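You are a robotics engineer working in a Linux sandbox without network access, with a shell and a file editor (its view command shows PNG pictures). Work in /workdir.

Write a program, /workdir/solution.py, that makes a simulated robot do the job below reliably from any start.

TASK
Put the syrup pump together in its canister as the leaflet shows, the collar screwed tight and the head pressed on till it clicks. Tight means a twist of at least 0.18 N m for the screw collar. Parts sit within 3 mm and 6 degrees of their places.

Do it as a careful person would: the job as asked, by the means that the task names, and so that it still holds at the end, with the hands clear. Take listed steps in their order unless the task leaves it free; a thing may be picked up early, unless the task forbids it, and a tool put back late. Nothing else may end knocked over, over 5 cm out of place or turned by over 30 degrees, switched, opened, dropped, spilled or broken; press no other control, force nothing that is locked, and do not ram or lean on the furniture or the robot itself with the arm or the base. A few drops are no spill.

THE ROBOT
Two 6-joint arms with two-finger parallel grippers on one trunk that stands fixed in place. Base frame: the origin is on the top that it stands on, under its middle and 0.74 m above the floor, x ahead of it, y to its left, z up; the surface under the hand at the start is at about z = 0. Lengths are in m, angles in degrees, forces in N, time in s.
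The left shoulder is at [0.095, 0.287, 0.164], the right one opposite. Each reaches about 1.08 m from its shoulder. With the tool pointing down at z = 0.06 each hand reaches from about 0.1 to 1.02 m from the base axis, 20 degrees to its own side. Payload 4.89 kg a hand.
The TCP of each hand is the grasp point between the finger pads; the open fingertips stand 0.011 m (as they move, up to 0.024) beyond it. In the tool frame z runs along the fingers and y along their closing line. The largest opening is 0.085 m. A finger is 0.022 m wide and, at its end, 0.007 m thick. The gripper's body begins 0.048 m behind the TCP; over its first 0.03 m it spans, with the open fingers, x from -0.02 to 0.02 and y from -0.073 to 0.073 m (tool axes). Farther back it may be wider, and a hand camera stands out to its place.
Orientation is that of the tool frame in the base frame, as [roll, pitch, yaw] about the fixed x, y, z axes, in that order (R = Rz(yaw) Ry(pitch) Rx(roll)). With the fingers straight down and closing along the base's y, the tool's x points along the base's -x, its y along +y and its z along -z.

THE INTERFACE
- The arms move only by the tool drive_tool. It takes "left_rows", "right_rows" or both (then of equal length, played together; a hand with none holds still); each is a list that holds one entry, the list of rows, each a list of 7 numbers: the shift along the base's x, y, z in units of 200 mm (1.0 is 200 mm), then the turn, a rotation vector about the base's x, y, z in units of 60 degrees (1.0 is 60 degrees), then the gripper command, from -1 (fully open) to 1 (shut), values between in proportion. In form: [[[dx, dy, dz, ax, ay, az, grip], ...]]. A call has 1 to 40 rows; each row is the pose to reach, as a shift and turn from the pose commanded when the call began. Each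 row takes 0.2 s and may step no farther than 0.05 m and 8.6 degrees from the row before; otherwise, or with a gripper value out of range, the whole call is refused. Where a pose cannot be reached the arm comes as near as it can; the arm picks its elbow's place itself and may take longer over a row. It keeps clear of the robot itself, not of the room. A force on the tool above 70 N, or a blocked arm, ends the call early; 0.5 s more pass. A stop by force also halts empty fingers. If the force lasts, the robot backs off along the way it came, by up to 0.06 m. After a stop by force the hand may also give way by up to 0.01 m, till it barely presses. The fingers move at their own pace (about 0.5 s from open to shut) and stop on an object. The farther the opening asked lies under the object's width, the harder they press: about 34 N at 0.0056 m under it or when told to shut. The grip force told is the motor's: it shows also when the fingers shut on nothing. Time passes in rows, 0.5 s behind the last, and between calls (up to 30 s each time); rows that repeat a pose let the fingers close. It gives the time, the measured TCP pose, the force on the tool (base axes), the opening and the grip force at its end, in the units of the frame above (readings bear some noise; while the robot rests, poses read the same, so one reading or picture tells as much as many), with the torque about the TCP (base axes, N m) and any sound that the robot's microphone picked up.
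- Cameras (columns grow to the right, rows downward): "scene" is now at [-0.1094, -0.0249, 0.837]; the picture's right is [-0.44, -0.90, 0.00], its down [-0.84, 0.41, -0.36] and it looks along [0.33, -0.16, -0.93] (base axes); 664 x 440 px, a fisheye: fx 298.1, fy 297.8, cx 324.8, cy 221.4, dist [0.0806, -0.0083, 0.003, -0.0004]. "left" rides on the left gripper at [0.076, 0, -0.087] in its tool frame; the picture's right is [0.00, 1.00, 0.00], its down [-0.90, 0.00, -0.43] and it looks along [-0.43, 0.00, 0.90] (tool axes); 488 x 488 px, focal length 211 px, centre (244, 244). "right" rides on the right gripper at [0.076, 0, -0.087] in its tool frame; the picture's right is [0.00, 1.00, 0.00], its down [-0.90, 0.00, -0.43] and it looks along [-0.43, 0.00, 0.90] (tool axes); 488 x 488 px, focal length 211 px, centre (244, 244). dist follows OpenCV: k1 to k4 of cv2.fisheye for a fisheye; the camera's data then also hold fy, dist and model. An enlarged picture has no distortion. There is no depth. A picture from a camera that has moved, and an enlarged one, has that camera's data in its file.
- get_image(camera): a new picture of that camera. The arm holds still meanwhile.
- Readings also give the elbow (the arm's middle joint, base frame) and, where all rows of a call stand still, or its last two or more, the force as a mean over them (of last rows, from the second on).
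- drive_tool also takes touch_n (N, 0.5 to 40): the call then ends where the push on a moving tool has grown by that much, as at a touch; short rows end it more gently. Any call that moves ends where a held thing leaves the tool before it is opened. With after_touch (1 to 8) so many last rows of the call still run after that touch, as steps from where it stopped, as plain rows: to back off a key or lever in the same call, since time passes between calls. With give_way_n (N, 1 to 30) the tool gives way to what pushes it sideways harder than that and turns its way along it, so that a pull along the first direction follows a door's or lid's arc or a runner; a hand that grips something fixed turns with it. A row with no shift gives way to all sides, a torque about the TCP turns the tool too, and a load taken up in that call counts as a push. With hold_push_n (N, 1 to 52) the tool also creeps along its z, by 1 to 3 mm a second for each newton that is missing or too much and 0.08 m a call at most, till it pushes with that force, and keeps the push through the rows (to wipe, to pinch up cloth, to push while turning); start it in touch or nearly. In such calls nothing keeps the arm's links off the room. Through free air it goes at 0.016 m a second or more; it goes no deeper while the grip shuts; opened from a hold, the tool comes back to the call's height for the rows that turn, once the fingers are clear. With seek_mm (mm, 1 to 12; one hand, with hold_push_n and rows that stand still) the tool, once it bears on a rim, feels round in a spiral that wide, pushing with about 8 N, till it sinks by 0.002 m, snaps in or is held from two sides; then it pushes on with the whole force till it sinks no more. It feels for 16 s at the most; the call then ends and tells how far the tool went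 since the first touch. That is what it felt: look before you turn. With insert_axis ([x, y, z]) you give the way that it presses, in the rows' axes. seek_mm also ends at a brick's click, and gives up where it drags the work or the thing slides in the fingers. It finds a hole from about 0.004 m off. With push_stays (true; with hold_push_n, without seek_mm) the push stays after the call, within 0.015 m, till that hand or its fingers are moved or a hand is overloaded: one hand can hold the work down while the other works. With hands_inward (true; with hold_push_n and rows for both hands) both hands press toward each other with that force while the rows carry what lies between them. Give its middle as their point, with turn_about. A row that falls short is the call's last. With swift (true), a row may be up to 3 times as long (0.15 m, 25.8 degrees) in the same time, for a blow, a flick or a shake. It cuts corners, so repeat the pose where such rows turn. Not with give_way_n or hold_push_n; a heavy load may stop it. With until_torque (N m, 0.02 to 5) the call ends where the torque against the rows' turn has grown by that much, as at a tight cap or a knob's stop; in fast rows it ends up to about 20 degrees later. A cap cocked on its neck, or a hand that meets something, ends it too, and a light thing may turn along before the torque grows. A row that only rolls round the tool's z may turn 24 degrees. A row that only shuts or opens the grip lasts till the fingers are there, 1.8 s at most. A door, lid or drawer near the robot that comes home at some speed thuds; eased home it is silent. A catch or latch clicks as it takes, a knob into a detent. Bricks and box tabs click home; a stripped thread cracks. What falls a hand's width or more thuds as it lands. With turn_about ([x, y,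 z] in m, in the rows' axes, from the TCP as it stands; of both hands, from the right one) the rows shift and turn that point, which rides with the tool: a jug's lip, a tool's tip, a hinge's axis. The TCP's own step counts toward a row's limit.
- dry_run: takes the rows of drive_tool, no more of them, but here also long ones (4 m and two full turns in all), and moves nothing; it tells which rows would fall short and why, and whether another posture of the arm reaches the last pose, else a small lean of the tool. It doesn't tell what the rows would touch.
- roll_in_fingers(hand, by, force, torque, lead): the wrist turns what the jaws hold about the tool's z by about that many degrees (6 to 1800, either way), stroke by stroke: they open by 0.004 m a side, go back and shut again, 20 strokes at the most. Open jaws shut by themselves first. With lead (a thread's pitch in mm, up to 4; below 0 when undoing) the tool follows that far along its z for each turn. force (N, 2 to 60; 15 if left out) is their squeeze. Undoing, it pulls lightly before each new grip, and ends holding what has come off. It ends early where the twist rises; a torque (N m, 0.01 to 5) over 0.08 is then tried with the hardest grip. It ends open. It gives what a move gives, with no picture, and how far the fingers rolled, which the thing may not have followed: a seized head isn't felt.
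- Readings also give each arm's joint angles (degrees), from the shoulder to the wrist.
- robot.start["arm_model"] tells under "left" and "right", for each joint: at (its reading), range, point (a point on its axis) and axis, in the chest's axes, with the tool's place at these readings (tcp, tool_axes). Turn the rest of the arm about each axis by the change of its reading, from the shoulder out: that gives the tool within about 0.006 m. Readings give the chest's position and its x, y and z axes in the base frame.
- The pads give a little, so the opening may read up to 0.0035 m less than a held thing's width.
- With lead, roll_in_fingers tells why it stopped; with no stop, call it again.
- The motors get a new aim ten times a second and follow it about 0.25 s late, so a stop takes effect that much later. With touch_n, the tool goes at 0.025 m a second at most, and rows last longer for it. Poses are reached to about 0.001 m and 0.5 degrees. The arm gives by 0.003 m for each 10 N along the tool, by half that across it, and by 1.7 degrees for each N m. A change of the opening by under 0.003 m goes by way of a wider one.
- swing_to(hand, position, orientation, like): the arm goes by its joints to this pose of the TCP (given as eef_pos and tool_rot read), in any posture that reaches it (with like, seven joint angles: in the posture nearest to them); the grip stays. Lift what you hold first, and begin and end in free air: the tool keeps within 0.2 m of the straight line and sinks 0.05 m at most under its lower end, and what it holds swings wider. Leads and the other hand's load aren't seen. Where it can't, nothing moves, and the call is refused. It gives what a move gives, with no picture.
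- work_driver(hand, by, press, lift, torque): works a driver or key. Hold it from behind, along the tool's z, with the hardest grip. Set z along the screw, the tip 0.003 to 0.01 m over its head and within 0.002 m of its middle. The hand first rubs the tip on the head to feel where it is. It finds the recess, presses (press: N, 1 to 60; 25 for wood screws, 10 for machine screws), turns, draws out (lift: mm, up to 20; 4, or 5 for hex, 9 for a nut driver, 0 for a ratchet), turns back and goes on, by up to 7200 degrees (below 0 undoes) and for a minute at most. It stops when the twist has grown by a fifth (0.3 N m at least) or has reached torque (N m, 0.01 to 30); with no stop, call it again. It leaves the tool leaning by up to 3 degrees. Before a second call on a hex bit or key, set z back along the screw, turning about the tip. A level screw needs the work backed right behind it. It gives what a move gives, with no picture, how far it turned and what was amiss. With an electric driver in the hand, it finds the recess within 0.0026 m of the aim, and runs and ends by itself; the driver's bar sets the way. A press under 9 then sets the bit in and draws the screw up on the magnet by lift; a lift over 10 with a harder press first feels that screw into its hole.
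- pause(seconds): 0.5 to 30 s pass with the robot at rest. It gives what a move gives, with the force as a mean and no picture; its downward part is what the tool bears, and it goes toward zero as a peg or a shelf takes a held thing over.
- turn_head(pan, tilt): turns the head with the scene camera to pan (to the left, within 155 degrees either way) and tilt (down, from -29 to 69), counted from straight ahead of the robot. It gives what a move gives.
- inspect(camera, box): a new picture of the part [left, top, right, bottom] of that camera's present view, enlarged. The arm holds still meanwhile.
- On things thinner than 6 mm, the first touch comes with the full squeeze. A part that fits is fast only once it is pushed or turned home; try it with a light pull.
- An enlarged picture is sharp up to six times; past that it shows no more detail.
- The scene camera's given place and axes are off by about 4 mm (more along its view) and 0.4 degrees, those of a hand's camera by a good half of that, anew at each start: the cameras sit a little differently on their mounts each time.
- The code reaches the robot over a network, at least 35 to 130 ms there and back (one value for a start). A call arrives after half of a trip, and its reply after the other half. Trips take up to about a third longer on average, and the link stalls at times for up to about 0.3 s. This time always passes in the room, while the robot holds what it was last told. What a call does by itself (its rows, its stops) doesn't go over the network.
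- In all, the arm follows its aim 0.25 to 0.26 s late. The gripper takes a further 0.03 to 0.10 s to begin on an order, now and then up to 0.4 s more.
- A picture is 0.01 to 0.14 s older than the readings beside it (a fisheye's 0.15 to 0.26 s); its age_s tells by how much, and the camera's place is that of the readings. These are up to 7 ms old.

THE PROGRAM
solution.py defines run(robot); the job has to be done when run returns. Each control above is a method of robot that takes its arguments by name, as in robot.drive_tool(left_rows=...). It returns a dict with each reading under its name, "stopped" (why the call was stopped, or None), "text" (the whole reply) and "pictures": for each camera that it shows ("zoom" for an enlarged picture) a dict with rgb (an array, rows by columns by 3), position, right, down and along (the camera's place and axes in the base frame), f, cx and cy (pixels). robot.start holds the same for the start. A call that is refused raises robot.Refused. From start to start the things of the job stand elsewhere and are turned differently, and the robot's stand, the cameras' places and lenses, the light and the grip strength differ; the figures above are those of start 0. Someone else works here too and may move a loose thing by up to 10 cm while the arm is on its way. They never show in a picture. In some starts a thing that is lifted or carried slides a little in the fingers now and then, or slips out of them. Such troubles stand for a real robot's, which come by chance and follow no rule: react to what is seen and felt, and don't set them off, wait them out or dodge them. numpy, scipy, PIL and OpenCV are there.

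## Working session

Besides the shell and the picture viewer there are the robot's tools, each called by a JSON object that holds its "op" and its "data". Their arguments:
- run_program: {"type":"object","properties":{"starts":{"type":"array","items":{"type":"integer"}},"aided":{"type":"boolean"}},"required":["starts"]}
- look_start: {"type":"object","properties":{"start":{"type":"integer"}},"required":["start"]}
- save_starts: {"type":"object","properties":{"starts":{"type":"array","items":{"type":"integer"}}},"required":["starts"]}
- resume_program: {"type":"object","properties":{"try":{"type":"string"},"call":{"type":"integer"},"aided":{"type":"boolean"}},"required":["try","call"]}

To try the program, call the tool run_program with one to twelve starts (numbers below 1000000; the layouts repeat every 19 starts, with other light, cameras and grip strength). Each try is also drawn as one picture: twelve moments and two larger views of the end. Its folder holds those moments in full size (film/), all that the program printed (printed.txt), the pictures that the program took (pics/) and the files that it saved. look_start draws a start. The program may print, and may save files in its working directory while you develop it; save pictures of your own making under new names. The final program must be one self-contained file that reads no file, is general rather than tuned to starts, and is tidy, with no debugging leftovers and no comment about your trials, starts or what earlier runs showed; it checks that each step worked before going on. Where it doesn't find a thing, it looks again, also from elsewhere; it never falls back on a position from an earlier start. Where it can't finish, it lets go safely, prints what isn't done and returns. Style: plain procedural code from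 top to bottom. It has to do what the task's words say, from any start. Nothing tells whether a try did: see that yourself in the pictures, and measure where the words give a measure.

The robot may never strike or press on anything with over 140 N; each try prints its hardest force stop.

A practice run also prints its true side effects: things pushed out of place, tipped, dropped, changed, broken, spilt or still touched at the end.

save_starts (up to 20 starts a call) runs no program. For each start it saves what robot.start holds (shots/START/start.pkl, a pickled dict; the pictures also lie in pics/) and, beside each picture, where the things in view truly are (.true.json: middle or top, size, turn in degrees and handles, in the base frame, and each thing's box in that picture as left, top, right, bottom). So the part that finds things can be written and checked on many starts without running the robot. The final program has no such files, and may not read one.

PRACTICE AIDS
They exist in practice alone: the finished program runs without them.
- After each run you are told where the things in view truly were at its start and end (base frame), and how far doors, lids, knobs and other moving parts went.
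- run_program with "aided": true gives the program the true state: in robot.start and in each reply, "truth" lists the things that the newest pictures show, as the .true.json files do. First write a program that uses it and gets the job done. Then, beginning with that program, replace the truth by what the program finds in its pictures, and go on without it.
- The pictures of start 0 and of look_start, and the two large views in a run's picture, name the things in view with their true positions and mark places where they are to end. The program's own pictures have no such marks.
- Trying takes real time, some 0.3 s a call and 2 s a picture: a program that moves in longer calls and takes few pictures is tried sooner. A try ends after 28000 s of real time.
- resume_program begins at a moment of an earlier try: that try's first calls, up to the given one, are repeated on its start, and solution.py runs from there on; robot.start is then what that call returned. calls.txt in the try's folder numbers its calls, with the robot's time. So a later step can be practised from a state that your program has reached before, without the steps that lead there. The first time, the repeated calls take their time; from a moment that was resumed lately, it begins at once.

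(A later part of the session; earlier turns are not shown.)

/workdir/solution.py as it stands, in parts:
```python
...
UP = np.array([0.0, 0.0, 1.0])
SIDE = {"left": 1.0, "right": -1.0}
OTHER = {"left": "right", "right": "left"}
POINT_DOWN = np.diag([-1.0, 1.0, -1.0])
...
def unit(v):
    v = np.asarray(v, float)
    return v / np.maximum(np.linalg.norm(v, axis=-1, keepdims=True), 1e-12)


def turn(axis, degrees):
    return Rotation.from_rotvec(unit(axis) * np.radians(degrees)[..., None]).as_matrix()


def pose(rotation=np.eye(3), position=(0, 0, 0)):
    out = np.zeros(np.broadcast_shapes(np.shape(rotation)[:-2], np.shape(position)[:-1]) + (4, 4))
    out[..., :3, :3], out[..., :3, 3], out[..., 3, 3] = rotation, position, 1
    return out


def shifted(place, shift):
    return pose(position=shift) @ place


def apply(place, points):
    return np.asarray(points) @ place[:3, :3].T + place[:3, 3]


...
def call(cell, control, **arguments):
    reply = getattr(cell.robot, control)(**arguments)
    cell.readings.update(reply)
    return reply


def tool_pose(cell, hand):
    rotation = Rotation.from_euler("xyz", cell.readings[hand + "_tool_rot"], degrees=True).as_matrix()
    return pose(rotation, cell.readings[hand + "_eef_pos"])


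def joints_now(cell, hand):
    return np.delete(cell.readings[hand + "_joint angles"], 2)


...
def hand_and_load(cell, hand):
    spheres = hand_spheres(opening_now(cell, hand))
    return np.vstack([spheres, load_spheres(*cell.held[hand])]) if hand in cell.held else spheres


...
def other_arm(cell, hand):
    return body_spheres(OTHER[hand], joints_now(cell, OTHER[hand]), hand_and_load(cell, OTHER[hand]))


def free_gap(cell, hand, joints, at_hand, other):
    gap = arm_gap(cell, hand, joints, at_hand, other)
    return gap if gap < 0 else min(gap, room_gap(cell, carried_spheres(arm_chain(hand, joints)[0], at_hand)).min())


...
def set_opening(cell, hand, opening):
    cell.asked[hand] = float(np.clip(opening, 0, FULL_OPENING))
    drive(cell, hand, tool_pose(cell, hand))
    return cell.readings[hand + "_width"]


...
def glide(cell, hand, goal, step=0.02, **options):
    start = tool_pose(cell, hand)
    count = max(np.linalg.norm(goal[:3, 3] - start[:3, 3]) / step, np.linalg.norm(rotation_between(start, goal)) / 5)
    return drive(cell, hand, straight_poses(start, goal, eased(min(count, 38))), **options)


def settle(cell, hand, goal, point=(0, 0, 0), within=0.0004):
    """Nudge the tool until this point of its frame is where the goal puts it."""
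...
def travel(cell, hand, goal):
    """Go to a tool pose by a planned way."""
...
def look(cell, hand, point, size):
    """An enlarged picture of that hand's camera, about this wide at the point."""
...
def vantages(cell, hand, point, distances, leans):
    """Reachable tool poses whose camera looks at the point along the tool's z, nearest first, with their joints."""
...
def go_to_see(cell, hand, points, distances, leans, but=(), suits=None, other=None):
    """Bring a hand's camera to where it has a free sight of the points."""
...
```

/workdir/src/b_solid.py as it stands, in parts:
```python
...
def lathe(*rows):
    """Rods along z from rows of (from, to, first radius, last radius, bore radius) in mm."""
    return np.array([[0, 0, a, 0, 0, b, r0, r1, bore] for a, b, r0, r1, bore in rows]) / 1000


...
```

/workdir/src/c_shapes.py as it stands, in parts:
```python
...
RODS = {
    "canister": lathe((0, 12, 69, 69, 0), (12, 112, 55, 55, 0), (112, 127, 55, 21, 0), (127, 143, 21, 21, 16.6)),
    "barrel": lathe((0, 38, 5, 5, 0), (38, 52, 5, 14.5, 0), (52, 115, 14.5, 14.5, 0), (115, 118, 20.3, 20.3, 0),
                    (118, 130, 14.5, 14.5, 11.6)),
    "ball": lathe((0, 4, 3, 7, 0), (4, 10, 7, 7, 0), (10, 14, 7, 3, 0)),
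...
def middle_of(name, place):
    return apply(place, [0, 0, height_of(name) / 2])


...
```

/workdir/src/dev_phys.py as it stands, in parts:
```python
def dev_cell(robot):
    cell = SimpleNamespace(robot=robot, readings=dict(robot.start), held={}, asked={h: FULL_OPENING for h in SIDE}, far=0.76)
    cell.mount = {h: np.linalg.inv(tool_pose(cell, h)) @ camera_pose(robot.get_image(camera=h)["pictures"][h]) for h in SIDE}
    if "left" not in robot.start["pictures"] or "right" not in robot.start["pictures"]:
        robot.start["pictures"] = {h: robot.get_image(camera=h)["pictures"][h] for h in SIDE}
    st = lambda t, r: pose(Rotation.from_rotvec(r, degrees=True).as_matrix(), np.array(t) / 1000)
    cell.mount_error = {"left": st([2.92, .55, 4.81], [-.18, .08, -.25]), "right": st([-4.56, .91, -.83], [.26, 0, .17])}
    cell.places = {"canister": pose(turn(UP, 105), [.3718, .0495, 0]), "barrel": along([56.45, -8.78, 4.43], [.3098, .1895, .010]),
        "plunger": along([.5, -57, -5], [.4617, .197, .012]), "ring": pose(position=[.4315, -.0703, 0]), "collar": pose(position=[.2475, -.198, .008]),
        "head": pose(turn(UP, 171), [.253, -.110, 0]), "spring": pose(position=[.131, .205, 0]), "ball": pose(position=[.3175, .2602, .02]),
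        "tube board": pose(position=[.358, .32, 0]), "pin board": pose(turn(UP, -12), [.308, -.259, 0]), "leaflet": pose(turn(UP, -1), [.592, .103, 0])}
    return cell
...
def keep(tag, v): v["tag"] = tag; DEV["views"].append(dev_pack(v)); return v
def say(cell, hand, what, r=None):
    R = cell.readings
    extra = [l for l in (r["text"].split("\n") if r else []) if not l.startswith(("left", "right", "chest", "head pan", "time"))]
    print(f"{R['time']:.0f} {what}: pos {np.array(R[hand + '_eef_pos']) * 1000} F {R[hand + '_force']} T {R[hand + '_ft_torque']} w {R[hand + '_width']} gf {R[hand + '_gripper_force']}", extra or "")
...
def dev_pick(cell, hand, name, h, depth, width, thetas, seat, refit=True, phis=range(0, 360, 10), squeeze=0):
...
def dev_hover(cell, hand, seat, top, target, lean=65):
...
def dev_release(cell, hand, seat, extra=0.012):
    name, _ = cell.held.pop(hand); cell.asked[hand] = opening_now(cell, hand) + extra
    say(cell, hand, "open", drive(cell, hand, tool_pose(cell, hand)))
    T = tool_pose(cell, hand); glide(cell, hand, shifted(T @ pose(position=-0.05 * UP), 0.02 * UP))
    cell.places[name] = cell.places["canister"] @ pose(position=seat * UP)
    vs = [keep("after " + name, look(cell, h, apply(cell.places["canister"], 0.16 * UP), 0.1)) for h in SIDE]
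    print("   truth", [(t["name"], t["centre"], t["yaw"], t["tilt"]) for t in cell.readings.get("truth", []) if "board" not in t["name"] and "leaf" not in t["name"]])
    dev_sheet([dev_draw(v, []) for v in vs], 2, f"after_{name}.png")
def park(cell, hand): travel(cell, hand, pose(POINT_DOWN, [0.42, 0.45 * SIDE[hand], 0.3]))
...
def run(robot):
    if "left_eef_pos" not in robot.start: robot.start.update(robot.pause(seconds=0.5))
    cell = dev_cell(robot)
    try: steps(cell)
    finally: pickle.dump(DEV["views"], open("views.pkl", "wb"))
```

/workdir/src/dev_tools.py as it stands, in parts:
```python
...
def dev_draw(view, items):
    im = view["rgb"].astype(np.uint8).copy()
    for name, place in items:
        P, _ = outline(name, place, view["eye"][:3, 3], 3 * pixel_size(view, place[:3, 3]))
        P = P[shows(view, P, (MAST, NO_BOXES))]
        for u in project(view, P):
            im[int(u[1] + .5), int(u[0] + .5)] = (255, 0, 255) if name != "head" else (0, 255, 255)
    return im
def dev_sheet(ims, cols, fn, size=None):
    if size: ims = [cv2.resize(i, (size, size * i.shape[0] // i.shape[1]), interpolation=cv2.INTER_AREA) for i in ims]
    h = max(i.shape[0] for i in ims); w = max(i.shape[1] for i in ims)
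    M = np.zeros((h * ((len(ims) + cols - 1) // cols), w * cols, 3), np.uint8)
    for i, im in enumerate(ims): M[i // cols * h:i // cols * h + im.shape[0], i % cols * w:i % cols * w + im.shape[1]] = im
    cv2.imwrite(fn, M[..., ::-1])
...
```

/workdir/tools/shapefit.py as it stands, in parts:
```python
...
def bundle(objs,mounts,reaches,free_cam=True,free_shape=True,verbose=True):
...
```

```bash
cd /workdir; grep -v truth runs/006_start0/printed.txt | head -28 | cut -c1-170; R=runs/006_start0; python - <<'EOF'
import cv2,numpy as np
R='/workdir/runs/006_start0/'
rows=[]
for n in ['barrel','ball','spring','plunger']:
    a=cv2.imread(R+f'hover_{n}.png'); b=cv2.imread(R+(f'peek_{n}.png' if n!='plunger' else 'after_plunger.png'))[:,-488:]
    rows.append(np.hstack([a,b]))
cv2.imwrite('/workdir/pics/m.png',cv2.resize(np.vstack(rows),None,fx=.8,fy=.8,interpolation=cv2.INTER_AREA))
EOF
```

```text
barrel fit pos [309.46 189.46   9.96] z [56.46 -8.71  4.33] 0.67
pick barrel (np.float64(5.666324712475169), np.float64(0.006932025047208119), -75, 90)
25 down: pos [404.8 175.3  30.7] F [-0.2, -0.1, -0.1] T [-0.05, 0.02, 0.0] w 0.0412 gf 0.0 
30 shut: pos [405.  174.6  30.8] F [0.0, -0.6, -0.1] T [-0.03, 0.02, -0.02] w 0.029 gf 33.4 
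32 lift: pos [406.6 174.4 101.6] F [0.0, 0.5, -1.0] T [0.0, -0.01, 0.05] w 0.029 gf 33.3 
held barrel pos [372.02  49.96 173.44] z [-0.16 -0.08 57.3 ] -> pos [372.2   49.35 172.2 ] z [-0.78  0.17 57.29] 0.53
target canister pos [371.91  48.71  -1.09] z [ 0.48 -0.06 57.29] 0.49
50 in: pos [361.3  52.7 189.1] F [-0.7, 0.2, -0.2] T [0.04, 0.03, 0.01] w 0.029 gf 34.2 ["stopped in row 3 (left hand): the force on the tool changed by as much as was as
51 open: pos [361.3  52.7 189. ] F [1.4, -0.2, 0.6] T [0.04, -0.03, -0.01] w 0.0515 gf 0.0 
ball fit pos [317.47 260.03  18.93] z [-0.   -0.01 57.3 ] 0.44
pick ball (np.float64(4.740656572475063), np.float64(0.005122982421377228), 0, 0)
80 down: pos [318.5 260.   46.8] F [-0.2, 0.5, -0.7] T [-0.01, 0.03, -0.01] w 0.0265 gf 0.0 
86 shut: pos [317.6 260.2  47.1] F [-0.3, -0.8, 1.0] T [-0.03, -0.03, 0.02] w 0.0138 gf 33.8 
88 lift: pos [315.4 260.2 116.6] F [-0.1, 0.1, 0.5] T [-0.01, 0.0, 0.01] w 0.0138 gf 33.3 
held ball pos [372.98  47.63 189.33] z [ 0.03  0.22 57.3 ] -> pos [373.27  47.16 188.09] z [ 0.04  0.21 57.3 ] 0.56
target barrel pos [369.59  54.64  25.46] z [ 1.47 -1.75 57.25] 0.36
102 in: pos [371.6  50.4 186.3] F [0.7, -0.1, -1.0] T [0.03, 0.02, 0.01] w 0.0138 gf 33.7 
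103 open: pos [371.7  50.5 186.3] F [-0.2, -0.3, 0.6] T [0.0, -0.02, -0.01] w 0.0222 gf 0.1 
spring fit pos [130.34 204.43  -0.14] z [ 0.  -0.  57.3] 0.45
pick spring (np.float64(5.65519696060345), np.float64(0.03063155536109275), 0, 10)
128 down: pos [131.  204.1  54.2] F [0.8, -0.5, 0.2] T [-0.01, -0.02, 0.0] w 0.0324 gf 0.0 
131 shut: pos [130.  204.5  54.3] F [-0.5, 0.4, -0.3] T [0.02, 0.01, 0.01] w 0.02 gf 34.0 
133 lift: pos [130.6 204.7 124.2] F [-0.4, 0.0, 0.2] T [-0.04, -0.04, -0.01] w 0.02 gf 33.7 
held spring pos [371.7   50.21 188.46] z [ 0.2   0.11 57.3 ] -> pos [372.33  50.55 188.64] z [-1.28  0.58 57.28] 0.48
target barrel pos [371.22  54.36  25.4 ] z [ 0.6  -1.61 57.27] 0.39
147 in: pos [372.3  50.4 188.9] F [0.1, 0.2, -0.3] T [-0.01, 0.0, -0.01] w 0.02 gf 33.9 
148 open: pos [372.4  50.3 189. ] F [0.2, -0.3, 0.8] T [0.01, -0.02, -0.04] w 0.028 gf 0.1 
plunger fit pos [461.15 196.55  11.97] z [  0.55 -57.    -5.75] 0.54
```

View /workdir/pics/m.png

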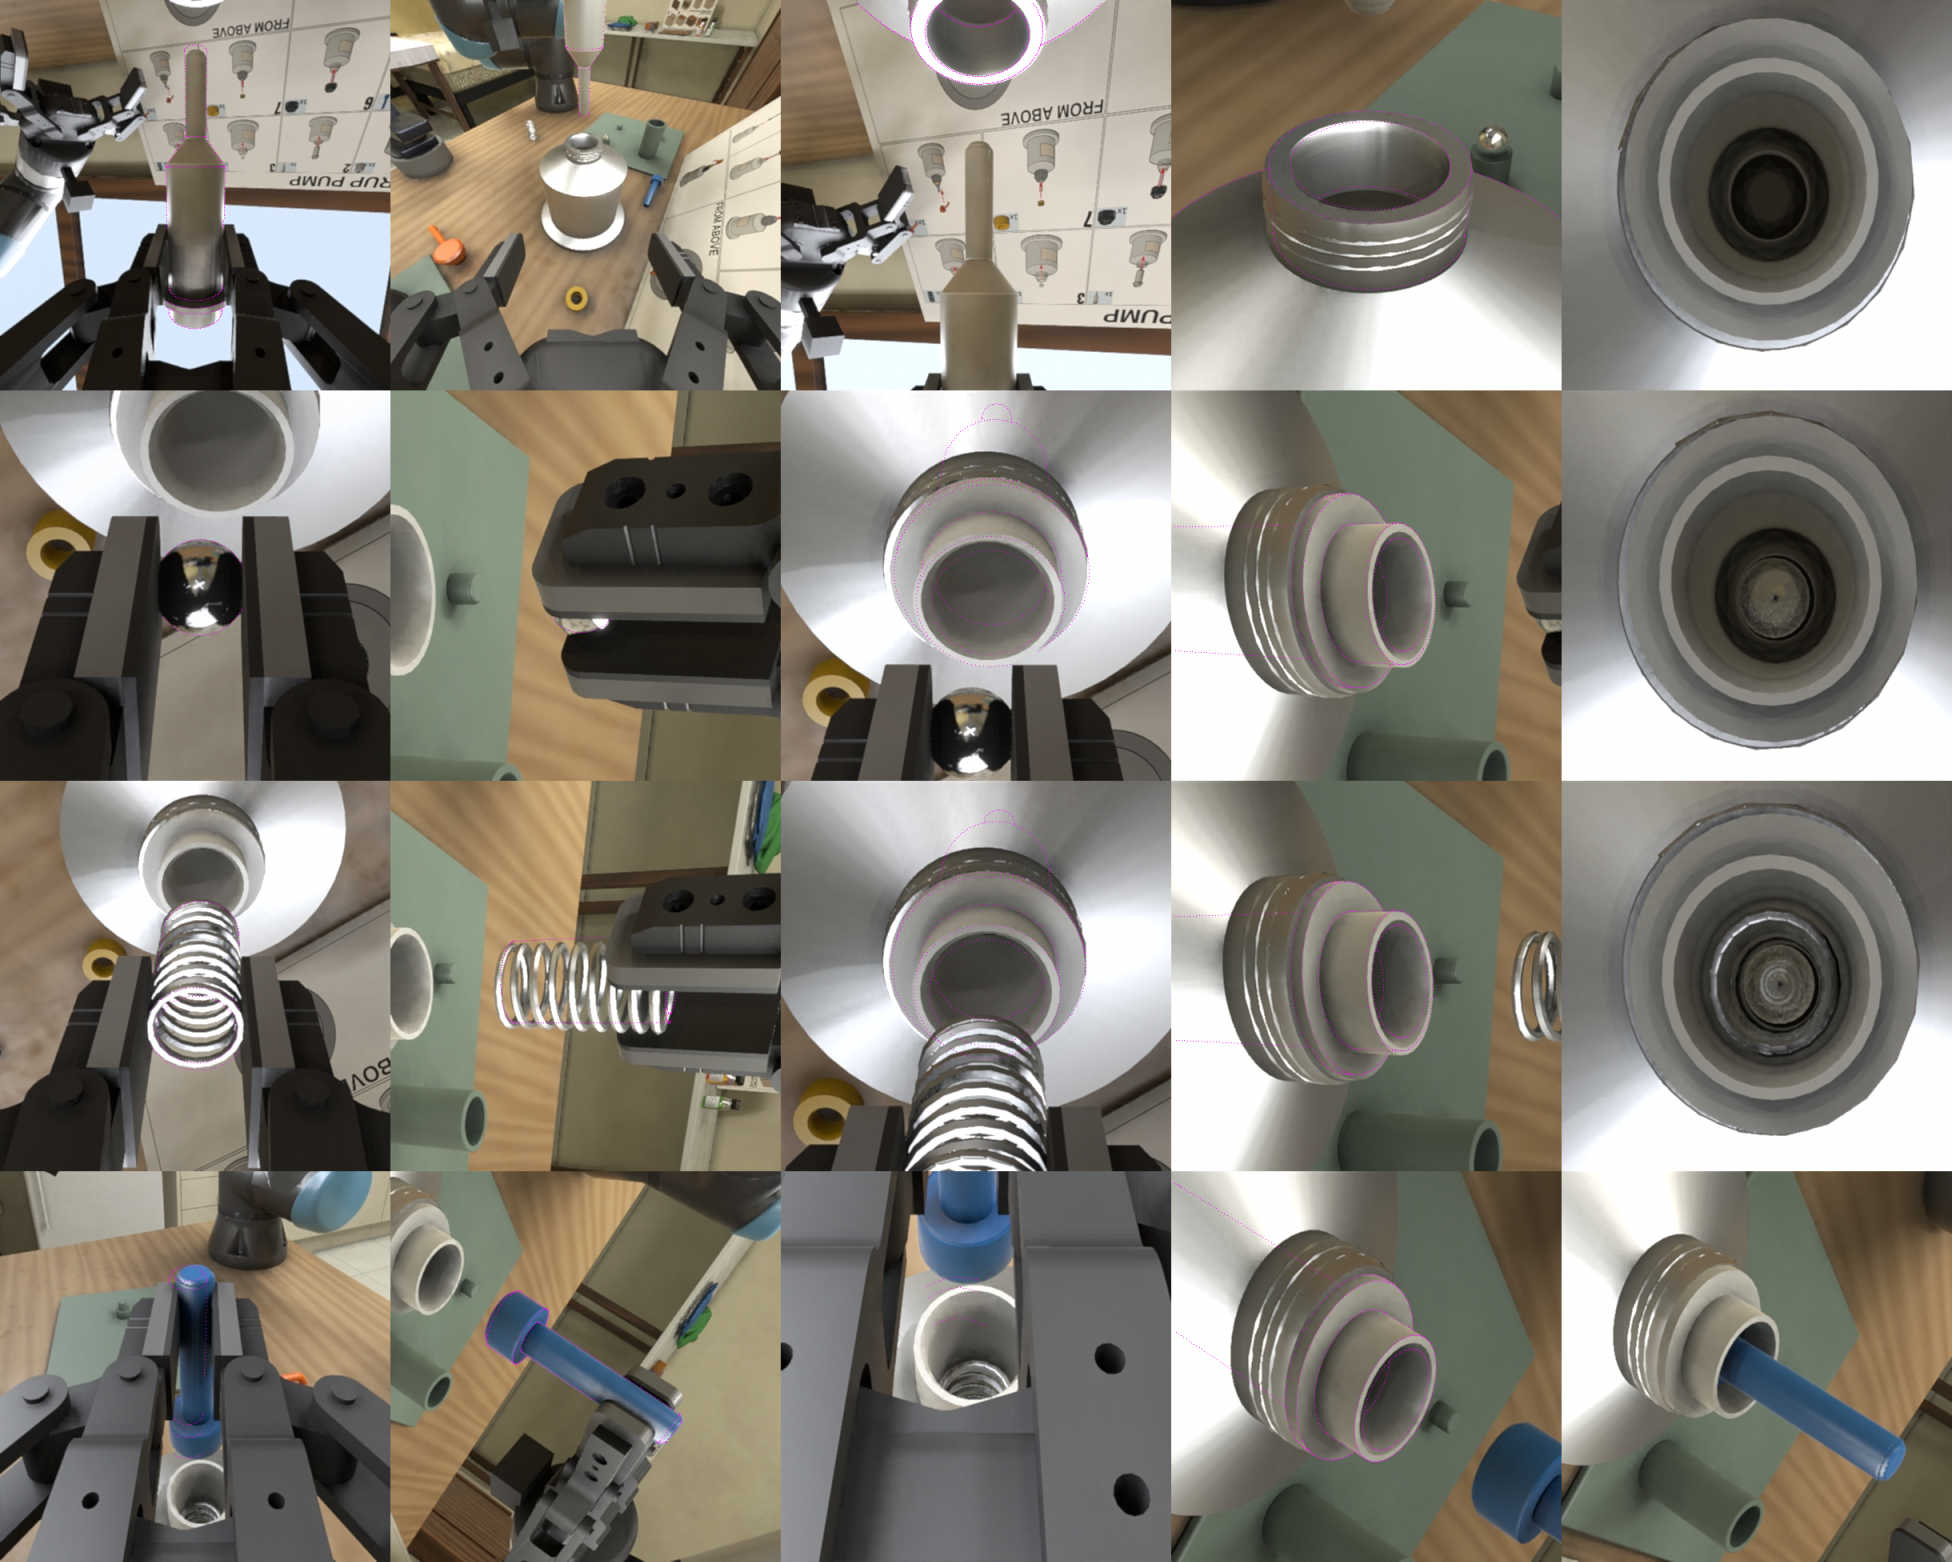

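```bash
cd /workdir
cat > /tmp/steps.py <<'EOF'
def steps(cell):
    rng = np.random.default_rng(1)
    for t in cell.robot.start["truth"]:
        if t["name"] == "syrup canister": cell.places = {"canister": pose(turn(UP, t["yaw"] - 90), [*t["centre"][:2], 0])}
    for t in cell.robot.start["truth"]:
        if t["name"] == "leaflet": cell.places["leaflet"] = pose(turn(UP, t["yaw"] + 90), [*t["centre"][:2], 0])
        if t["name"] == "parts board": cell.places["tube board" if t["size"][2] > .05 else "pin board"] = pose(turn(UP, t["yaw"] + 90), [*t["centre"][:2], 0])
    pt = apply(cell.places["canister"], .135 * UP)
    for h in SIDE: glide(cell, h, shifted(tool_pose(cell, h), 0.06 * UP))
    for h in SIDE:
        park(cell, OTHER[h])
        for d, lean in [(.17, 0), (.17, 0), (.17, 0), (.3, 0), (.18, 30), (.18, 30), (.18, 30), (.28, 30), (.18, 50), (.18, 50), (.18, 50), (.18, 70), (.18, 70), (.18, 70)]:
            P, Q = vantages(cell, h, pt, [d], [lean])
            for k in rng.permutation(len(P)):
                if free_gap(cell, h, Q[k], hand_and_load(cell, h), other_arm(cell, h)) > .025: break
            travel(cell, h, P[k]); v = keep((d, lean, joints_now(cell, h), tool_pose(cell, h)), look(cell, h, pt, 0.13))
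            print(h, d, lean, joints_now(cell, h) - Q[k])
EOF
cat src/[a-g]_*.py src/dev_tools.py src/dev_phys.py /tmp/steps.py > solution.py
```

```text
(no output)
```

{"op": "run_program", "data": {"starts": [0,13,11], "aided": true}}

```text
start 0: the program ran to its end; ended at 188 s after 78 calls; force stops 0; side effects: none; picture: runs/007_start0/film.png
truly, at the start (base frame, m): syrup canister middle [0.372, 0.05, 0.072], turned -165.0 degrees; pump barrel middle [0.374, 0.18, 0.015], turned 80.0 degrees; steel spring middle [0.131, 0.205, 0.021], turned 9.0 degrees; pump plunger middle [0.462, 0.159, 0.009], turned -178.0 degrees; portion ring middle [0.431, -0.07, 0.007], turned 164.0 degrees; screw collar middle [0.247, -0.198, 0.025], turned 158.0 degrees; pump head middle [0.223, -0.104, 0.015], turned -99.0 degrees; leaflet middle [0.592, 0.103, 0.133], turned -91.0 degrees; parts board middle [0.308, -0.259, 0.017], turned -102.0 degrees; parts board middle [0.358, 0.32, 0.042], turned -90.0 degrees
truly, at the end (base frame, m): syrup canister middle [0.372, 0.05, 0.072], turned -165.0 degrees; pump barrel middle [0.374, 0.18, 0.015], turned 80.0 degrees; steel spring middle [0.131, 0.205, 0.021], turned 9.0 degrees; pump plunger middle [0.462, 0.159, 0.009], turned -178.0 degrees; portion ring middle [0.431, -0.07, 0.007], turned 164.0 degrees; screw collar middle [0.247, -0.198, 0.025], turned 158.0 degrees; pump head middle [0.223, -0.104, 0.015], turned -99.0 degrees; leaflet middle [0.592, 0.103, 0.133], turned -91.0 degrees; parts board middle [0.358, 0.32, 0.042], turned -90.0 degrees; parts board middle [0.308, -0.259, 0.017], turned -102.0 degrees
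left 0.17 0 [-0.1  0.5 -0.5 -0.1 -0.1 -0.2]
left 0.17 0 [-0.02 -0.45  0.78  0.63 -0.3   0.08]
left 0.17 0 [ 0.24  0.18 -0.28 -0.31  0.2   0.34]
left 0.3 0 [ 0.1  -0.06  0.16  0.2   0.1   0.2 ]
left 0.18 30 [-0.3   0.1   0.05  0.7  -0.23 -0.52]
left 0.18 30 [ 0.21 -0.12  0.28  0.15  0.25 -0.26]
left 0.18 30 [-0.04  0.01 -0.1  -0.1   0.07  0.26]
left 0.28 30 [ 0.16  0.17 -0.46 -0.27  0.02  0.14]
left 0.18 50 [ 0.    0.    0.24  0.32 -0.16 -0.11]
left 0.18 50 [-0.   -0.25  0.33  0.26 -0.04  0.11]
left 0.18 50 [ 0.14  0.14 -0.18 -0.14  0.07  0.24]
left 0.18 70 [ 0.26 -0.47 -0.06 -0.67  0.25  0.08]
left 0.18 70 [ 0.18  0.02 -0.18 -0.09 -0.05  0.09]
left 0.18 70 [ 0.31 -0.31 -0.1   0.29  0.07  0.81]
right 0.17 0 [-0.27 -0.07 -0.04 -0.3  -0.2  -0.07]
right 0.17 0 [ 0.02 -0.18  0.08  0.19  0.1   0.02]
right 0.17 0 [-0.08 -0.19 -0.04 -0.23 -0.3  -0.28]
right 0.3 0 [ 0.06  0.24  0.09  0.13  0.3  -0.04]
right 0.18 30 [ 0.08  0.17 -0.28 -0.35 -0.02  0.  ]
right 0.18 30 [-0.29 -0.22 -0.03 -0.19 -0.17 -0.28]
right 0.18 30 [-0.08 -0.19  0.49  0.52 -0.07 -0.26]
right 0.28 30 [-0.08 -0.12  0.07 -0.05  0.01 -0.1 ]
right 0.18 50 [ 0.18  0.3  -0.59 -0.31  0.15  0.3 ]
right 0.18 50 [0.04 0.22 0.1  0.73 0.09 0.41]
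right 0.18 50 [ 0.09 -0.22  0.27  0.21  0.15  0.32]
right 0.18 70 [ 0.08  0.23  0.02  0.42 -0.12  0.04]
right 0.18 70 [-0.14  0.15 -0.17 -0.6   0.15 -0.25]
right 0.18 70 [-0.12 -0.14 -0.32 -1.62  0.18 -1.26]

start 13: the program ran to its end; ended at 187 s after 78 calls; force stops 0; side effects: none; picture: runs/007_start13/film.png
truly, at the start (base frame, m): syrup canister middle [0.347, -0.041, 0.072], turned 15.0 degrees; pump barrel middle [0.452, 0.269, 0.022], turned 178.0 degrees; steel spring middle [0.41, 0.372, 0.029], turned -155.0 degrees; pump plunger middle [0.279, 0.125, 0.038], turned -166.0 degrees; portion ring middle [0.379, -0.367, 0.015], turned -117.0 degrees; screw collar middle [0.297, -0.196, 0.025], turned 104.0 degrees; pump head middle [0.231, -0.341, 0.023], turned -64.0 degrees; leaflet middle [0.607, -0.018, 0.133], turned -92.0 degrees; parts board middle [0.366, 0.285, 0.042], turned -90.0 degrees; parts board middle [0.338, -0.278, 0.017], turned -87.0 degrees
truly, at the end (base frame, m): syrup canister middle [0.347, -0.041, 0.072], turned 15.0 degrees; pump barrel middle [0.452, 0.269, 0.022], turned 178.0 degrees; valve ball middle [0.326, 0.225, 0.027], turned -90.0 degrees; steel spring middle [0.41, 0.372, 0.029], turned -155.0 degrees; pump plunger middle [0.279, 0.125, 0.038], turned -166.0 degrees; portion ring middle [0.379, -0.367, 0.015], turned -117.0 degrees; screw collar middle [0.297, -0.196, 0.025], turned 104.0 degrees; pump head middle [0.231, -0.341, 0.023], turned -64.0 degrees; parts board middle [0.338, -0.278, 0.017], turned -87.0 degrees; leaflet middle [0.607, -0.018, 0.133], turned -92.0 degrees; parts board middle [0.366, 0.285, 0.042], turned -90.0 degrees
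left 0.17 0 [ 0.21 -0.31  0.38  0.37  0.2   0.31]
left 0.17 0 [-0.2  -0.15  0.2   0.46 -0.4  -0.6 ]
left 0.17 0 [ 0.11 -0.04  0.13  0.39  0.    0.11]
left 0.3 0 [-0.08 -0.18  0.38  0.3  -0.2   0.22]
left 0.18 30 [ 0.11  0.06 -0.03 -0.21  0.15  0.15]
left 0.18 30 [-0.08 -0.04  0.17  0.41 -0.11 -0.11]
left 0.18 30 [-0.   -0.06  0.17  0.45 -0.   -0.3 ]
left 0.28 30 [-0.04 -0.13  0.18  0.15 -0.03  0.08]
left 0.18 50 [ 0.04  0.2   0.06  0.13  0.26 -0.01]
left 0.18 50 [ 0.    0.07 -0.31 -0.01 -0.08  0.04]
left 0.18 50 [-0.02 -0.03  0.31  0.31  0.1  -0.26]
left 0.18 70 [-0.1   0.1  -0.71 -1.8   0.04 -1.01]
left 0.18 70 [0.61 0.09 0.12 0.31 0.67 0.28]
left 0.18 70 [-0.25  0.06 -0.08 -0.02 -0.07 -0.01]
right 0.17 0 [ 0.11  0.15 -0.55 -0.51 -0.1   0.11]
right 0.17 0 [-0.02 -0.43  0.59  0.36  0.   -0.02]
right 0.17 0 [-0.39 -0.2   0.25  0.15 -0.3  -0.19]
right 0.3 0 [ 0.05 -0.2   0.23  0.33  0.1  -0.05]
right 0.18 30 [ 0.06  0.02 -0.09 -0.08  0.16  0.19]
right 0.18 30 [-0.12 -0.18  0.06  0.07 -0.35 -0.01]
right 0.18 30 [ 0.05  0.28 -0.39 -0.37 -0.18 -0.01]
right 0.28 30 [-0.09  0.08 -0.   -0.12 -0.14 -0.28]
right 0.18 50 [-0.07  0.04  0.04  0.12 -0.17 -0.47]
right 0.18 50 [-0.03  0.01  0.09  0.02  0.07  0.36]
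right 0.18 50 [ 0.12 -0.11  0.15  0.05  0.1   0.18]
right 0.18 70 [-0.14  0.23 -0.39 -0.25 -0.01 -0.14]
right 0.18 70 [-0.2  -0.1   0.12  0.15 -0.3  -0.38]
right 0.18 70 [ 0.    0.19 -0.46 -0.99  0.1  -1.01]

start 11: the program ran to its end; ended at 165 s after 68 calls; force stops 0; side effects: none; picture: runs/007_start11/film.png
truly, at the start (base frame, m): syrup canister middle [0.313, -0.03, 0.072], turned 46.0 degrees; pump barrel middle [0.364, 0.18, 0.023], turned -170.0 degrees; steel spring middle [0.409, 0.3, 0.029], turned 89.0 degrees; pump plunger middle [0.174, 0.219, 0.009], turned -91.0 degrees; portion ring middle [0.263, -0.213, 0.015], turned -98.0 degrees; screw collar middle [0.376, -0.227, 0.025], turned -115.0 degrees; pump head middle [0.286, -0.346, 0.023], turned 174.0 degrees; leaflet middle [0.609, -0.012, 0.133], turned -92.0 degrees; parts board middle [0.352, -0.295, 0.017], turned -88.0 degrees; parts board middle [0.35, 0.195, 0.042], turned -91.0 degrees
truly, at the end (base frame, m): syrup canister middle [0.313, -0.03, 0.072], turned 46.0 degrees; pump barrel middle [0.364, 0.18, 0.023], turned -170.0 degrees; steel spring middle [0.409, 0.3, 0.029], turned 89.0 degrees; pump plunger middle [0.174, 0.219, 0.009], turned -91.0 degrees; portion ring middle [0.263, -0.213, 0.015], turned -98.0 degrees; screw collar middle [0.376, -0.227, 0.025], turned -115.0 degrees; pump head middle [0.286, -0.346, 0.023], turned 174.0 degrees; leaflet middle [0.609, -0.012, 0.133], turned -92.0 degrees; parts board middle [0.352, -0.295, 0.017], turned -88.0 degrees; parts board middle [0.35, 0.195, 0.042], turned -91.0 degrees
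left 0.17 0 [ 0.02 -0.2   0.03 -0.17  0.1   0.22]
left 0.17 0 [-0.04 -0.06  0.16  0.3  -0.1  -0.14]
left 0.17 0 [ 0.06  0.29 -0.27 -0.28  0.2  -0.04]
left 0.3 0 [-0.04 -0.25  0.32  0.18  0.2   0.26]
left 0.18 30 [ 0.18  0.22 -0.24 -0.13  0.03  0.09]
left 0.18 30 [-0.31  0.2  -0.12 -0.23 -0.26 -0.51]
left 0.18 30 [ 0.17 -0.1   0.11  0.28  0.13  0.57]
left 0.28 30 [ 0.01 -0.1  -0.03  0.09 -0.01  0.26]
left 0.18 50 [ 0.17  0.01 -0.12 -0.54  0.1   0.73]
left 0.18 50 [-0.16  0.15 -0.37 -0.02 -0.02 -0.49]
left 0.18 50 [-0.14 -0.12  0.07 -0.35 -0.1   0.22]
left 0.18 70 [-0.02  0.01  0.14  0.21  0.03 -0.49]
left 0.18 70 [ 0.42  0.29 -0.4  -0.13  0.51  0.19]
left 0.18 70 [ 0.02  0.78 -1.58 -0.86 -0.06  0.08]
right 0.17 0 [-0.11 -0.29  0.06 -0.13 -0.1   0.09]
right 0.17 0 [ 0.12 -0.14  0.19  0.45  0.1   0.12]
right 0.17 0 [ 0.04 -0.06 -0.16 -0.12 -0.2  -0.26]
right 0.3 0 [-0.38 -0.34  0.51  0.37 -0.2  -0.38]
right 0.18 30 [-0.35 -0.32  0.33  0.61 -0.29 -0.71]
right 0.18 30 [ 0.41  0.04 -0.02 -0.05  0.12  0.41]
right 0.18 30 [ 0.03  0.08 -0.26 -0.18  0.02  0.21]
right 0.28 30 [-0.29 -0.17 -0.33 -0.56 -0.31 -0.54]
right 0.18 50 [-0.05 -0.21  0.61  0.51  0.04  0.12]
right 0.18 50 [ 0.27  0.2  -0.26 -0.04 -0.09 -0.04]
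right 0.18 50 [-0.14 -0.32  0.42  0.27  0.12 -0.04]
right 0.18 70 [ 0.11  0.34 -0.39 -0.1   0.01  0.1 ]
right 0.18 70 [ 0.1   0.25 -0.11 -0.13  0.07  0.05]
right 0.18 70 [ 0.1  -0.05 -0.11 -0.03  0.07 -0.05]
```

```bash
cd /workdir; cat > /tmp/f4.py <<'EOF'
exec(open('/workdir/tools/shapefit.py').read())
def load(fn):
    V=pickle.load(open(fn,'rb'))
    for v in V: v['rgb']=cv2.imdecode(v.pop('png'),1).astype(np.float32); v['cam']=v['camera']
    return V
shape=lambda p:lathe((0,p[0],p[1],p[1],0),(p[0],p[2],p[3],p[3],0),(p[2],p[4],p[3],p[5],0),(p[4],143,p[5],p[5],p[6]))
if __name__=='__main__':
  for st,c in [(0,[.372,.05]),(13,[.347,-.041]),(11,[.313,-.03])]:
    V=load(f'/workdir/runs/007_start{st}/views.pkl'); print('=====',st); MM={}
    for h in SIDE:
        can=dict(name='can',shape=shape,par=np.array([12,69,112,55,127,21,16.6]),T=pose(np.eye(3),[*c,0]),views=[v for v in V if v['cam']==h]); M={h:np.eye(4)}
        bundle([can],M,[.008,.006,.004,.003,.002,.001],True,False,False)
        bundle([can],M,[.001,.001,.0005,.0005,.0003]); MM.update(M)
    pickle.dump(MM,open(f'/tmp/M{st}.pkl','wb'))
EOF
python /tmp/f4.py | grep -v "  sd  "
```

```text
===== 0
can pos [371.8   49.87  -0.87] axis [-0.03 -0.   57.3 ] 
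  par [ 11.84  69.41 112.01  54.92 126.66  21.31  16.59] 
  medres [0.24, 0.25, 0.09, 0.27, 0.16, 0.27, 0.16, 0.32, 0.24, 0.3, 0.25, 0.14, 0.3, 0.4]
left [2.99 1.2  4.17] [-0.06 -0.05 -0.03] sd [0.04 0.12 0.21]
can pos [372.61  49.52  -0.77] axis [ 0.07 -0.04 57.3 ] 
  par [ 11.92  69.68 111.89  55.12 126.62  21.42  16.66] 
  medres [0.21, 0.21, 0.2, 0.21, 0.31, 0.21, 0.26, 0.23, 0.33, 0.21, 0.46, 0.23, 0.41, 0.18]
right [-3.93 -2.15  1.04] [-0.14  0.01  0.14] sd [0.05 0.1  0.19]
===== 13
can pos [347.49 -41.99  -0.55] axis [-0.06  0.05 57.3 ] 
  par [ 12.54  69.4  111.95  55.   126.43  21.31  16.65] 
  medres [0.18, 0.15, 0.13, 0.14, 0.1, 0.21, 0.19, 0.2, 0.21, 0.29, 0.17, 0.37, 0.15, 0.15]
left [ 0.97 -0.79  1.4 ] [0.2  0.14 0.04] sd [0.05 0.1  0.19]
can pos [347.07 -41.3   -0.71] axis [ 0.03 -0.01 57.3 ] 
  par [ 12.52  69.51 111.99  55.   126.52  21.34  16.74] 
  medres [0.21, 0.14, 0.13, 0.35, 0.21, 0.21, 0.38, 0.44, 0.35, 0.3, 0.19, 0.49, 0.71, 0.25]
right [ 0.9   2.38 -4.28] [ 0.19 -0.08 -0.  ] sd [0.05 0.12 0.22]
===== 11
can pos [313.67 -30.33  -0.67] axis [-0.04 -0.   57.3 ] 
  par [ 12.23  69.37 111.99  54.89 126.59  21.24  16.65] 
  medres [0.16, 0.36, 0.1, 0.13, 0.24, 0.29, 0.24, 0.13, 0.13, 0.16, 0.16, 0.14, 0.15, 0.15]
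left [-1.33 -0.27  4.41] [ 0.21 -0.03 -0.11] sd [0.05 0.09 0.18]
can pos [313.2  -29.7   -0.79] axis [-0.01  0.04 57.3 ] 
  par [ 11.99  69.46 111.91  54.96 126.49  21.31  16.68] 
  medres [0.21, 0.13, 0.17, 0.26, 0.26, 0.17, 0.3, 0.26, 0.28, 0.18, 0.29, 0.19, 0.18, 0.27]
right [-1.24  0.81  3.49] [ 0.07  0.22 -0.32] sd [0.05 0.1  0.18]
```

```bash
cd /workdir
python - <<'EOF'
s=open('src/dev_phys.py').read()
s=s.replace('st([2.92, .55, 4.81], [-.18, .08, -.25]), "right": st([-4.56, .91, -.83], [.26, 0, .17])','st([2.99,1.2,4.17],[-.06,-.05,-.03]), "right": st([-3.93,-2.15,1.04],[-.14,.01,.14])')
s+='''
def built(cell, *names):
    for n in names: cell.places[n] = cell.places["canister"] @ pose(position=dict(barrel=.028, ball=.078, spring=.092, plunger=.134, collar=.128, ring=.161)[n] * UP)
def show_off(cell, hand):
    name, ih = cell.held[hand]; o = OTHER[hand]; ims = []
    for k, (lean, roll, olean) in enumerate([(65, 0, 70), (65, 90, 70), (20, 0, 70), (20, 90, 70), (20, 45, 70)]):
        T = pose(turn([1, 0, 0], lean) @ turn(UP, roll) @ POINT_DOWN, [.3, -.08, .36]); travel(cell, hand, T); P = tool_pose(cell, hand) @ ih; pt = middle_of(name, P)
        if k == 0: go_to_see(cell, o, pt, [.2], [70, 65], suits=lambda e: unit(e - pt)[1] > .85)
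        for h in (o, hand)[:2 if k == 0 else 1]:
            v = keep((name, tool_pose(cell, hand), ih), look(cell, h, apply(P, [.025 * (name == "head"), 0, .015]), .075 + .045 * (name == "head"))); ims.append(dev_draw(v, [(name, P)]))
    dev_sheet(ims, 3, f"show_{name}.png"); park(cell, o)
'''
open('src/dev_phys.py','w').write(s)
s=open('src/c_shapes.py').read()
s=s.replace("(0, 12, 69, 69, 0), (12, 112, 55, 55, 0), (112, 127, 55, 21, 0), (127, 143, 21, 21, 16.6)","(0, 12, 69.5, 69.5, 0), (12, 112, 55, 55, 0), (112, 126.6, 55, 21.3, 0), (126.6, 143, 21.3, 21.3, 16.65)").replace("14.5, 14.5, 11.6","14.5, 14.5, 12.4")
open('src/c_shapes.py','w').write(s)
EOF
cat > /tmp/steps.py <<'EOF'
def steps(cell):
    built(cell, "barrel", "ball", "spring", "plunger"); cell.asked["left"] = 0.024
    park(cell, "left"); set_opening(cell, "left", .085); h = "right"
    dev_pick(cell, h, "collar", 0.012, 0.005, 0.055, [0], 0.135)
    show_off(cell, h)
    at, tip = dev_hover(cell, h, 0.135, 0.210, "plunger")
    glide(cell, h, at(0.195)); settle(cell, h, at(0.195))
    for z in (0.17, 0.15, 0.14, 0.135, 0.13, 0.125):
        r = glide(cell, h, at(z), touch_n=4); say(cell, h, f"in {z} -> {(tool_pose(cell, h) @ cell.held[h][1])[2, 3]:.4f}", r)
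        if r["stopped"]: break
    ims = [dev_draw(look(cell, x, apply(cell.places["canister"], .17 * UP), .12), []) for x in SIDE]
    say(cell, h, "pause", call(cell, "pause", seconds=1))
    r = call(cell, "roll_in_fingers", hand=h, by=900, force=20, torque=0.25, lead=3); say(cell, h, "roll", r); print(r.keys())
    ims += [dev_draw(look(cell, x, apply(cell.places["canister"], .17 * UP), .12), []) for x in SIDE]
    dev_sheet(ims, 4, "roll.png")
    dev_release(cell, h, 0.128, 0.008)
EOF
cat src/[a-g]_*.py src/dev_tools.py src/dev_phys.py /tmp/steps.py > solution.py; tail -3 runs/006_start0/calls.txt; python tools/fake.py 0 2>&1 | cut -c1-150 | tail -3
```

```text
157 197.5 s drive_tool
158 197.5 s inspect
159 197.6 s inspect
    return Rotation.from_rotvec(unit(axis) * np.radians(degrees)[..., None]).as_matrix()
                                             ~~~~~~~~~~^^^^^^^^^
TypeError: loop of ufunc does not support argument 0 of type NoneType which has no callable radians method
```

{"op": "resume_program", "data": {"try": "006_start0", "call": 157, "aided": true}}

```text
start 0: the program ran to its end; ended at 344 s after 68 calls; force stops 0; side effects: none; picture: runs/008_start0/film.png
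truly, at the start (base frame, m): syrup canister middle [0.372, 0.05, 0.072], turned -165.0 degrees; pump barrel middle [0.374, 0.18, 0.015], turned 80.0 degrees; steel spring middle [0.131, 0.205, 0.021], turned 9.0 degrees; pump plunger middle [0.462, 0.159, 0.009], turned -178.0 degrees; portion ring middle [0.431, -0.07, 0.007], turned 164.0 degrees; screw collar middle [0.247, -0.198, 0.025], turned 158.0 degrees; pump head middle [0.223, -0.104, 0.015], turned -99.0 degrees; leaflet middle [0.592, 0.103, 0.133], turned -91.0 degrees; parts board middle [0.308, -0.259, 0.017], turned -102.0 degrees; parts board middle [0.358, 0.32, 0.042], turned -90.0 degrees
truly, at the end (base frame, m): syrup canister middle [0.372, 0.05, 0.072], turned -165.0 degrees; pump barrel middle [0.372, 0.05, 0.093], turned 0.0 degrees; pump plunger middle [0.372, 0.051, 0.172], turned 62.0 degrees; portion ring middle [0.431, -0.07, 0.007], turned 164.0 degrees; screw collar middle [0.372, 0.05, 0.15], turned -171.0 degrees; pump head middle [0.223, -0.104, 0.015], turned -99.0 degrees; leaflet middle [0.592, 0.103, 0.133], turned -91.0 degrees; parts board middle [0.358, 0.32, 0.042], turned -90.0 degrees; parts board middle [0.308, -0.259, 0.017], turned -102.0 degrees
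collar fit pos [ 247.61 -198.42    6.65] z [-0.49 -0.03 57.29] 0.7
pick collar (np.float64(5.569622126443154), np.float64(0.008433124163392721), 0, 180)
223 down: pos [ 249.4 -197.7   33.7] F [0.1, -1.2, -0.2] T [-0.01, -0.01, 0.01] w 0.0675 gf 0.0 
229 shut: pos [ 247.2 -199.3   34. ] F [-0.1, 0.1, -0.3] T [-0.04, 0.0, -0.01] w 0.0535 gf 33.6 
231 lift: pos [ 246.2 -197.8  104.7] F [0.0, -0.2, 0.1] T [-0.04, 0.0, 0.02] w 0.0535 gf 34.3 
held collar pos [372.63  49.82 241.64] z [-0.1  -0.34 57.29] -> pos [374.23  51.48 242.39] z [-0.84 -1.14 57.28] 0.6
target plunger pos [371.97  48.2  132.36] z [ 0.11 -0.85 57.29] 0.69
277 in 0.17 -> 0.1703: pos [371.2  45.8 197. ] F [0.3, 0.1, 0.8] T [-0.03, 0.0, 0.0] w 0.0535 gf 33.6 
278 in 0.15 -> 0.1504: pos [369.3  45.9 177.1] F [0.5, -0.2, -0.7] T [-0.01, -0.04, 0.01] w 0.0535 gf 33.7 
280 in 0.14 -> 0.1426: pos [370.2  47.  169.3] F [-0.1, -0.5, 1.3] T [-0.03, 0.01, -0.02] w 0.0535 gf 33.8 ["stopped in row 4 (right hand): the force on the tool changed by as much as was asked; the commanded pose now lies on the row's line, as far along as the tool got"]
282 pause: pos [370.2  47.  169.3] F [0.8, -0.5, -0.3] T [0.01, 0.01, 0.0] w 0.0535 gf 33.2 
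341 roll: pos [372.8  50.5 167.7] F [0.0, -0.3, -0.6] T [-0.01, -0.03, -0.03] w 0.0672 gf 0.0 ['fingers rolled: 900.0', 'strokes: 7']
dict_keys(['stopped', 'text', 'time', 'left_eef_pos', 'left_tool_rot', 'left_force', 'left_mean force', 'left_ft_torque', 'left_width', 'left_gripper_force', 'left_joint angles', 'left_elbow', 'right_eef_pos', 'right_tool_rot', 'right_force', 'right_mean force', 'right_ft_torque', 'right_width', 'right_gripper_force', 'right_joint angles', 'right_elbow', 'chest position', 'chest axes', 'head pan, tilt', 'fingers rolled', 'strokes', 'truth', 'pictures'])
342 open: pos [372.8  50.5 167.7] F [0.1, 0.2, 0.2] T [0.0, -0.02, -0.02] w 0.0751 gf 0.0 
   truth [('syrup canister', [0.372, 0.05, 0.072], -165.0, 0), ('pump barrel', [0.372, 0.05, 0.093], 0.0, 0), ('steel spring', [0.371, 0.05, 0.113], -104.0, 0), ('pump plunger', [0.372, 0.051, 0.172], 62.0, 0), ('portion ring', [0.431, -0.07, 0.007], 164.0, 0), ('screw collar', [0.372, 0.05, 0.15], -171.0, 0), ('pump head', [0.223, -0.104, 0.015], -99.0, 0)]
```

```bash
cd /workdir; python - <<'EOF'
import cv2,numpy as np
R='/workdir/runs/008_start0/'
a=cv2.imread(R+'show_collar.png'); b=cv2.imread(R+'hover_collar.png'); c=cv2.imread(R+'roll.png'); d=cv2.imread(R+'after_collar.png')
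cv2.imwrite('/workdir/pics/m.png',cv2.resize(np.vstack([np.hstack([a,np.vstack([b[:,:976],b[:,976:]])]),np.hstack([c,d[:,488:]])]),None,fx=.8,fy=.8,interpolation=cv2.INTER_AREA))
EOF
```

```text
(no output)
```

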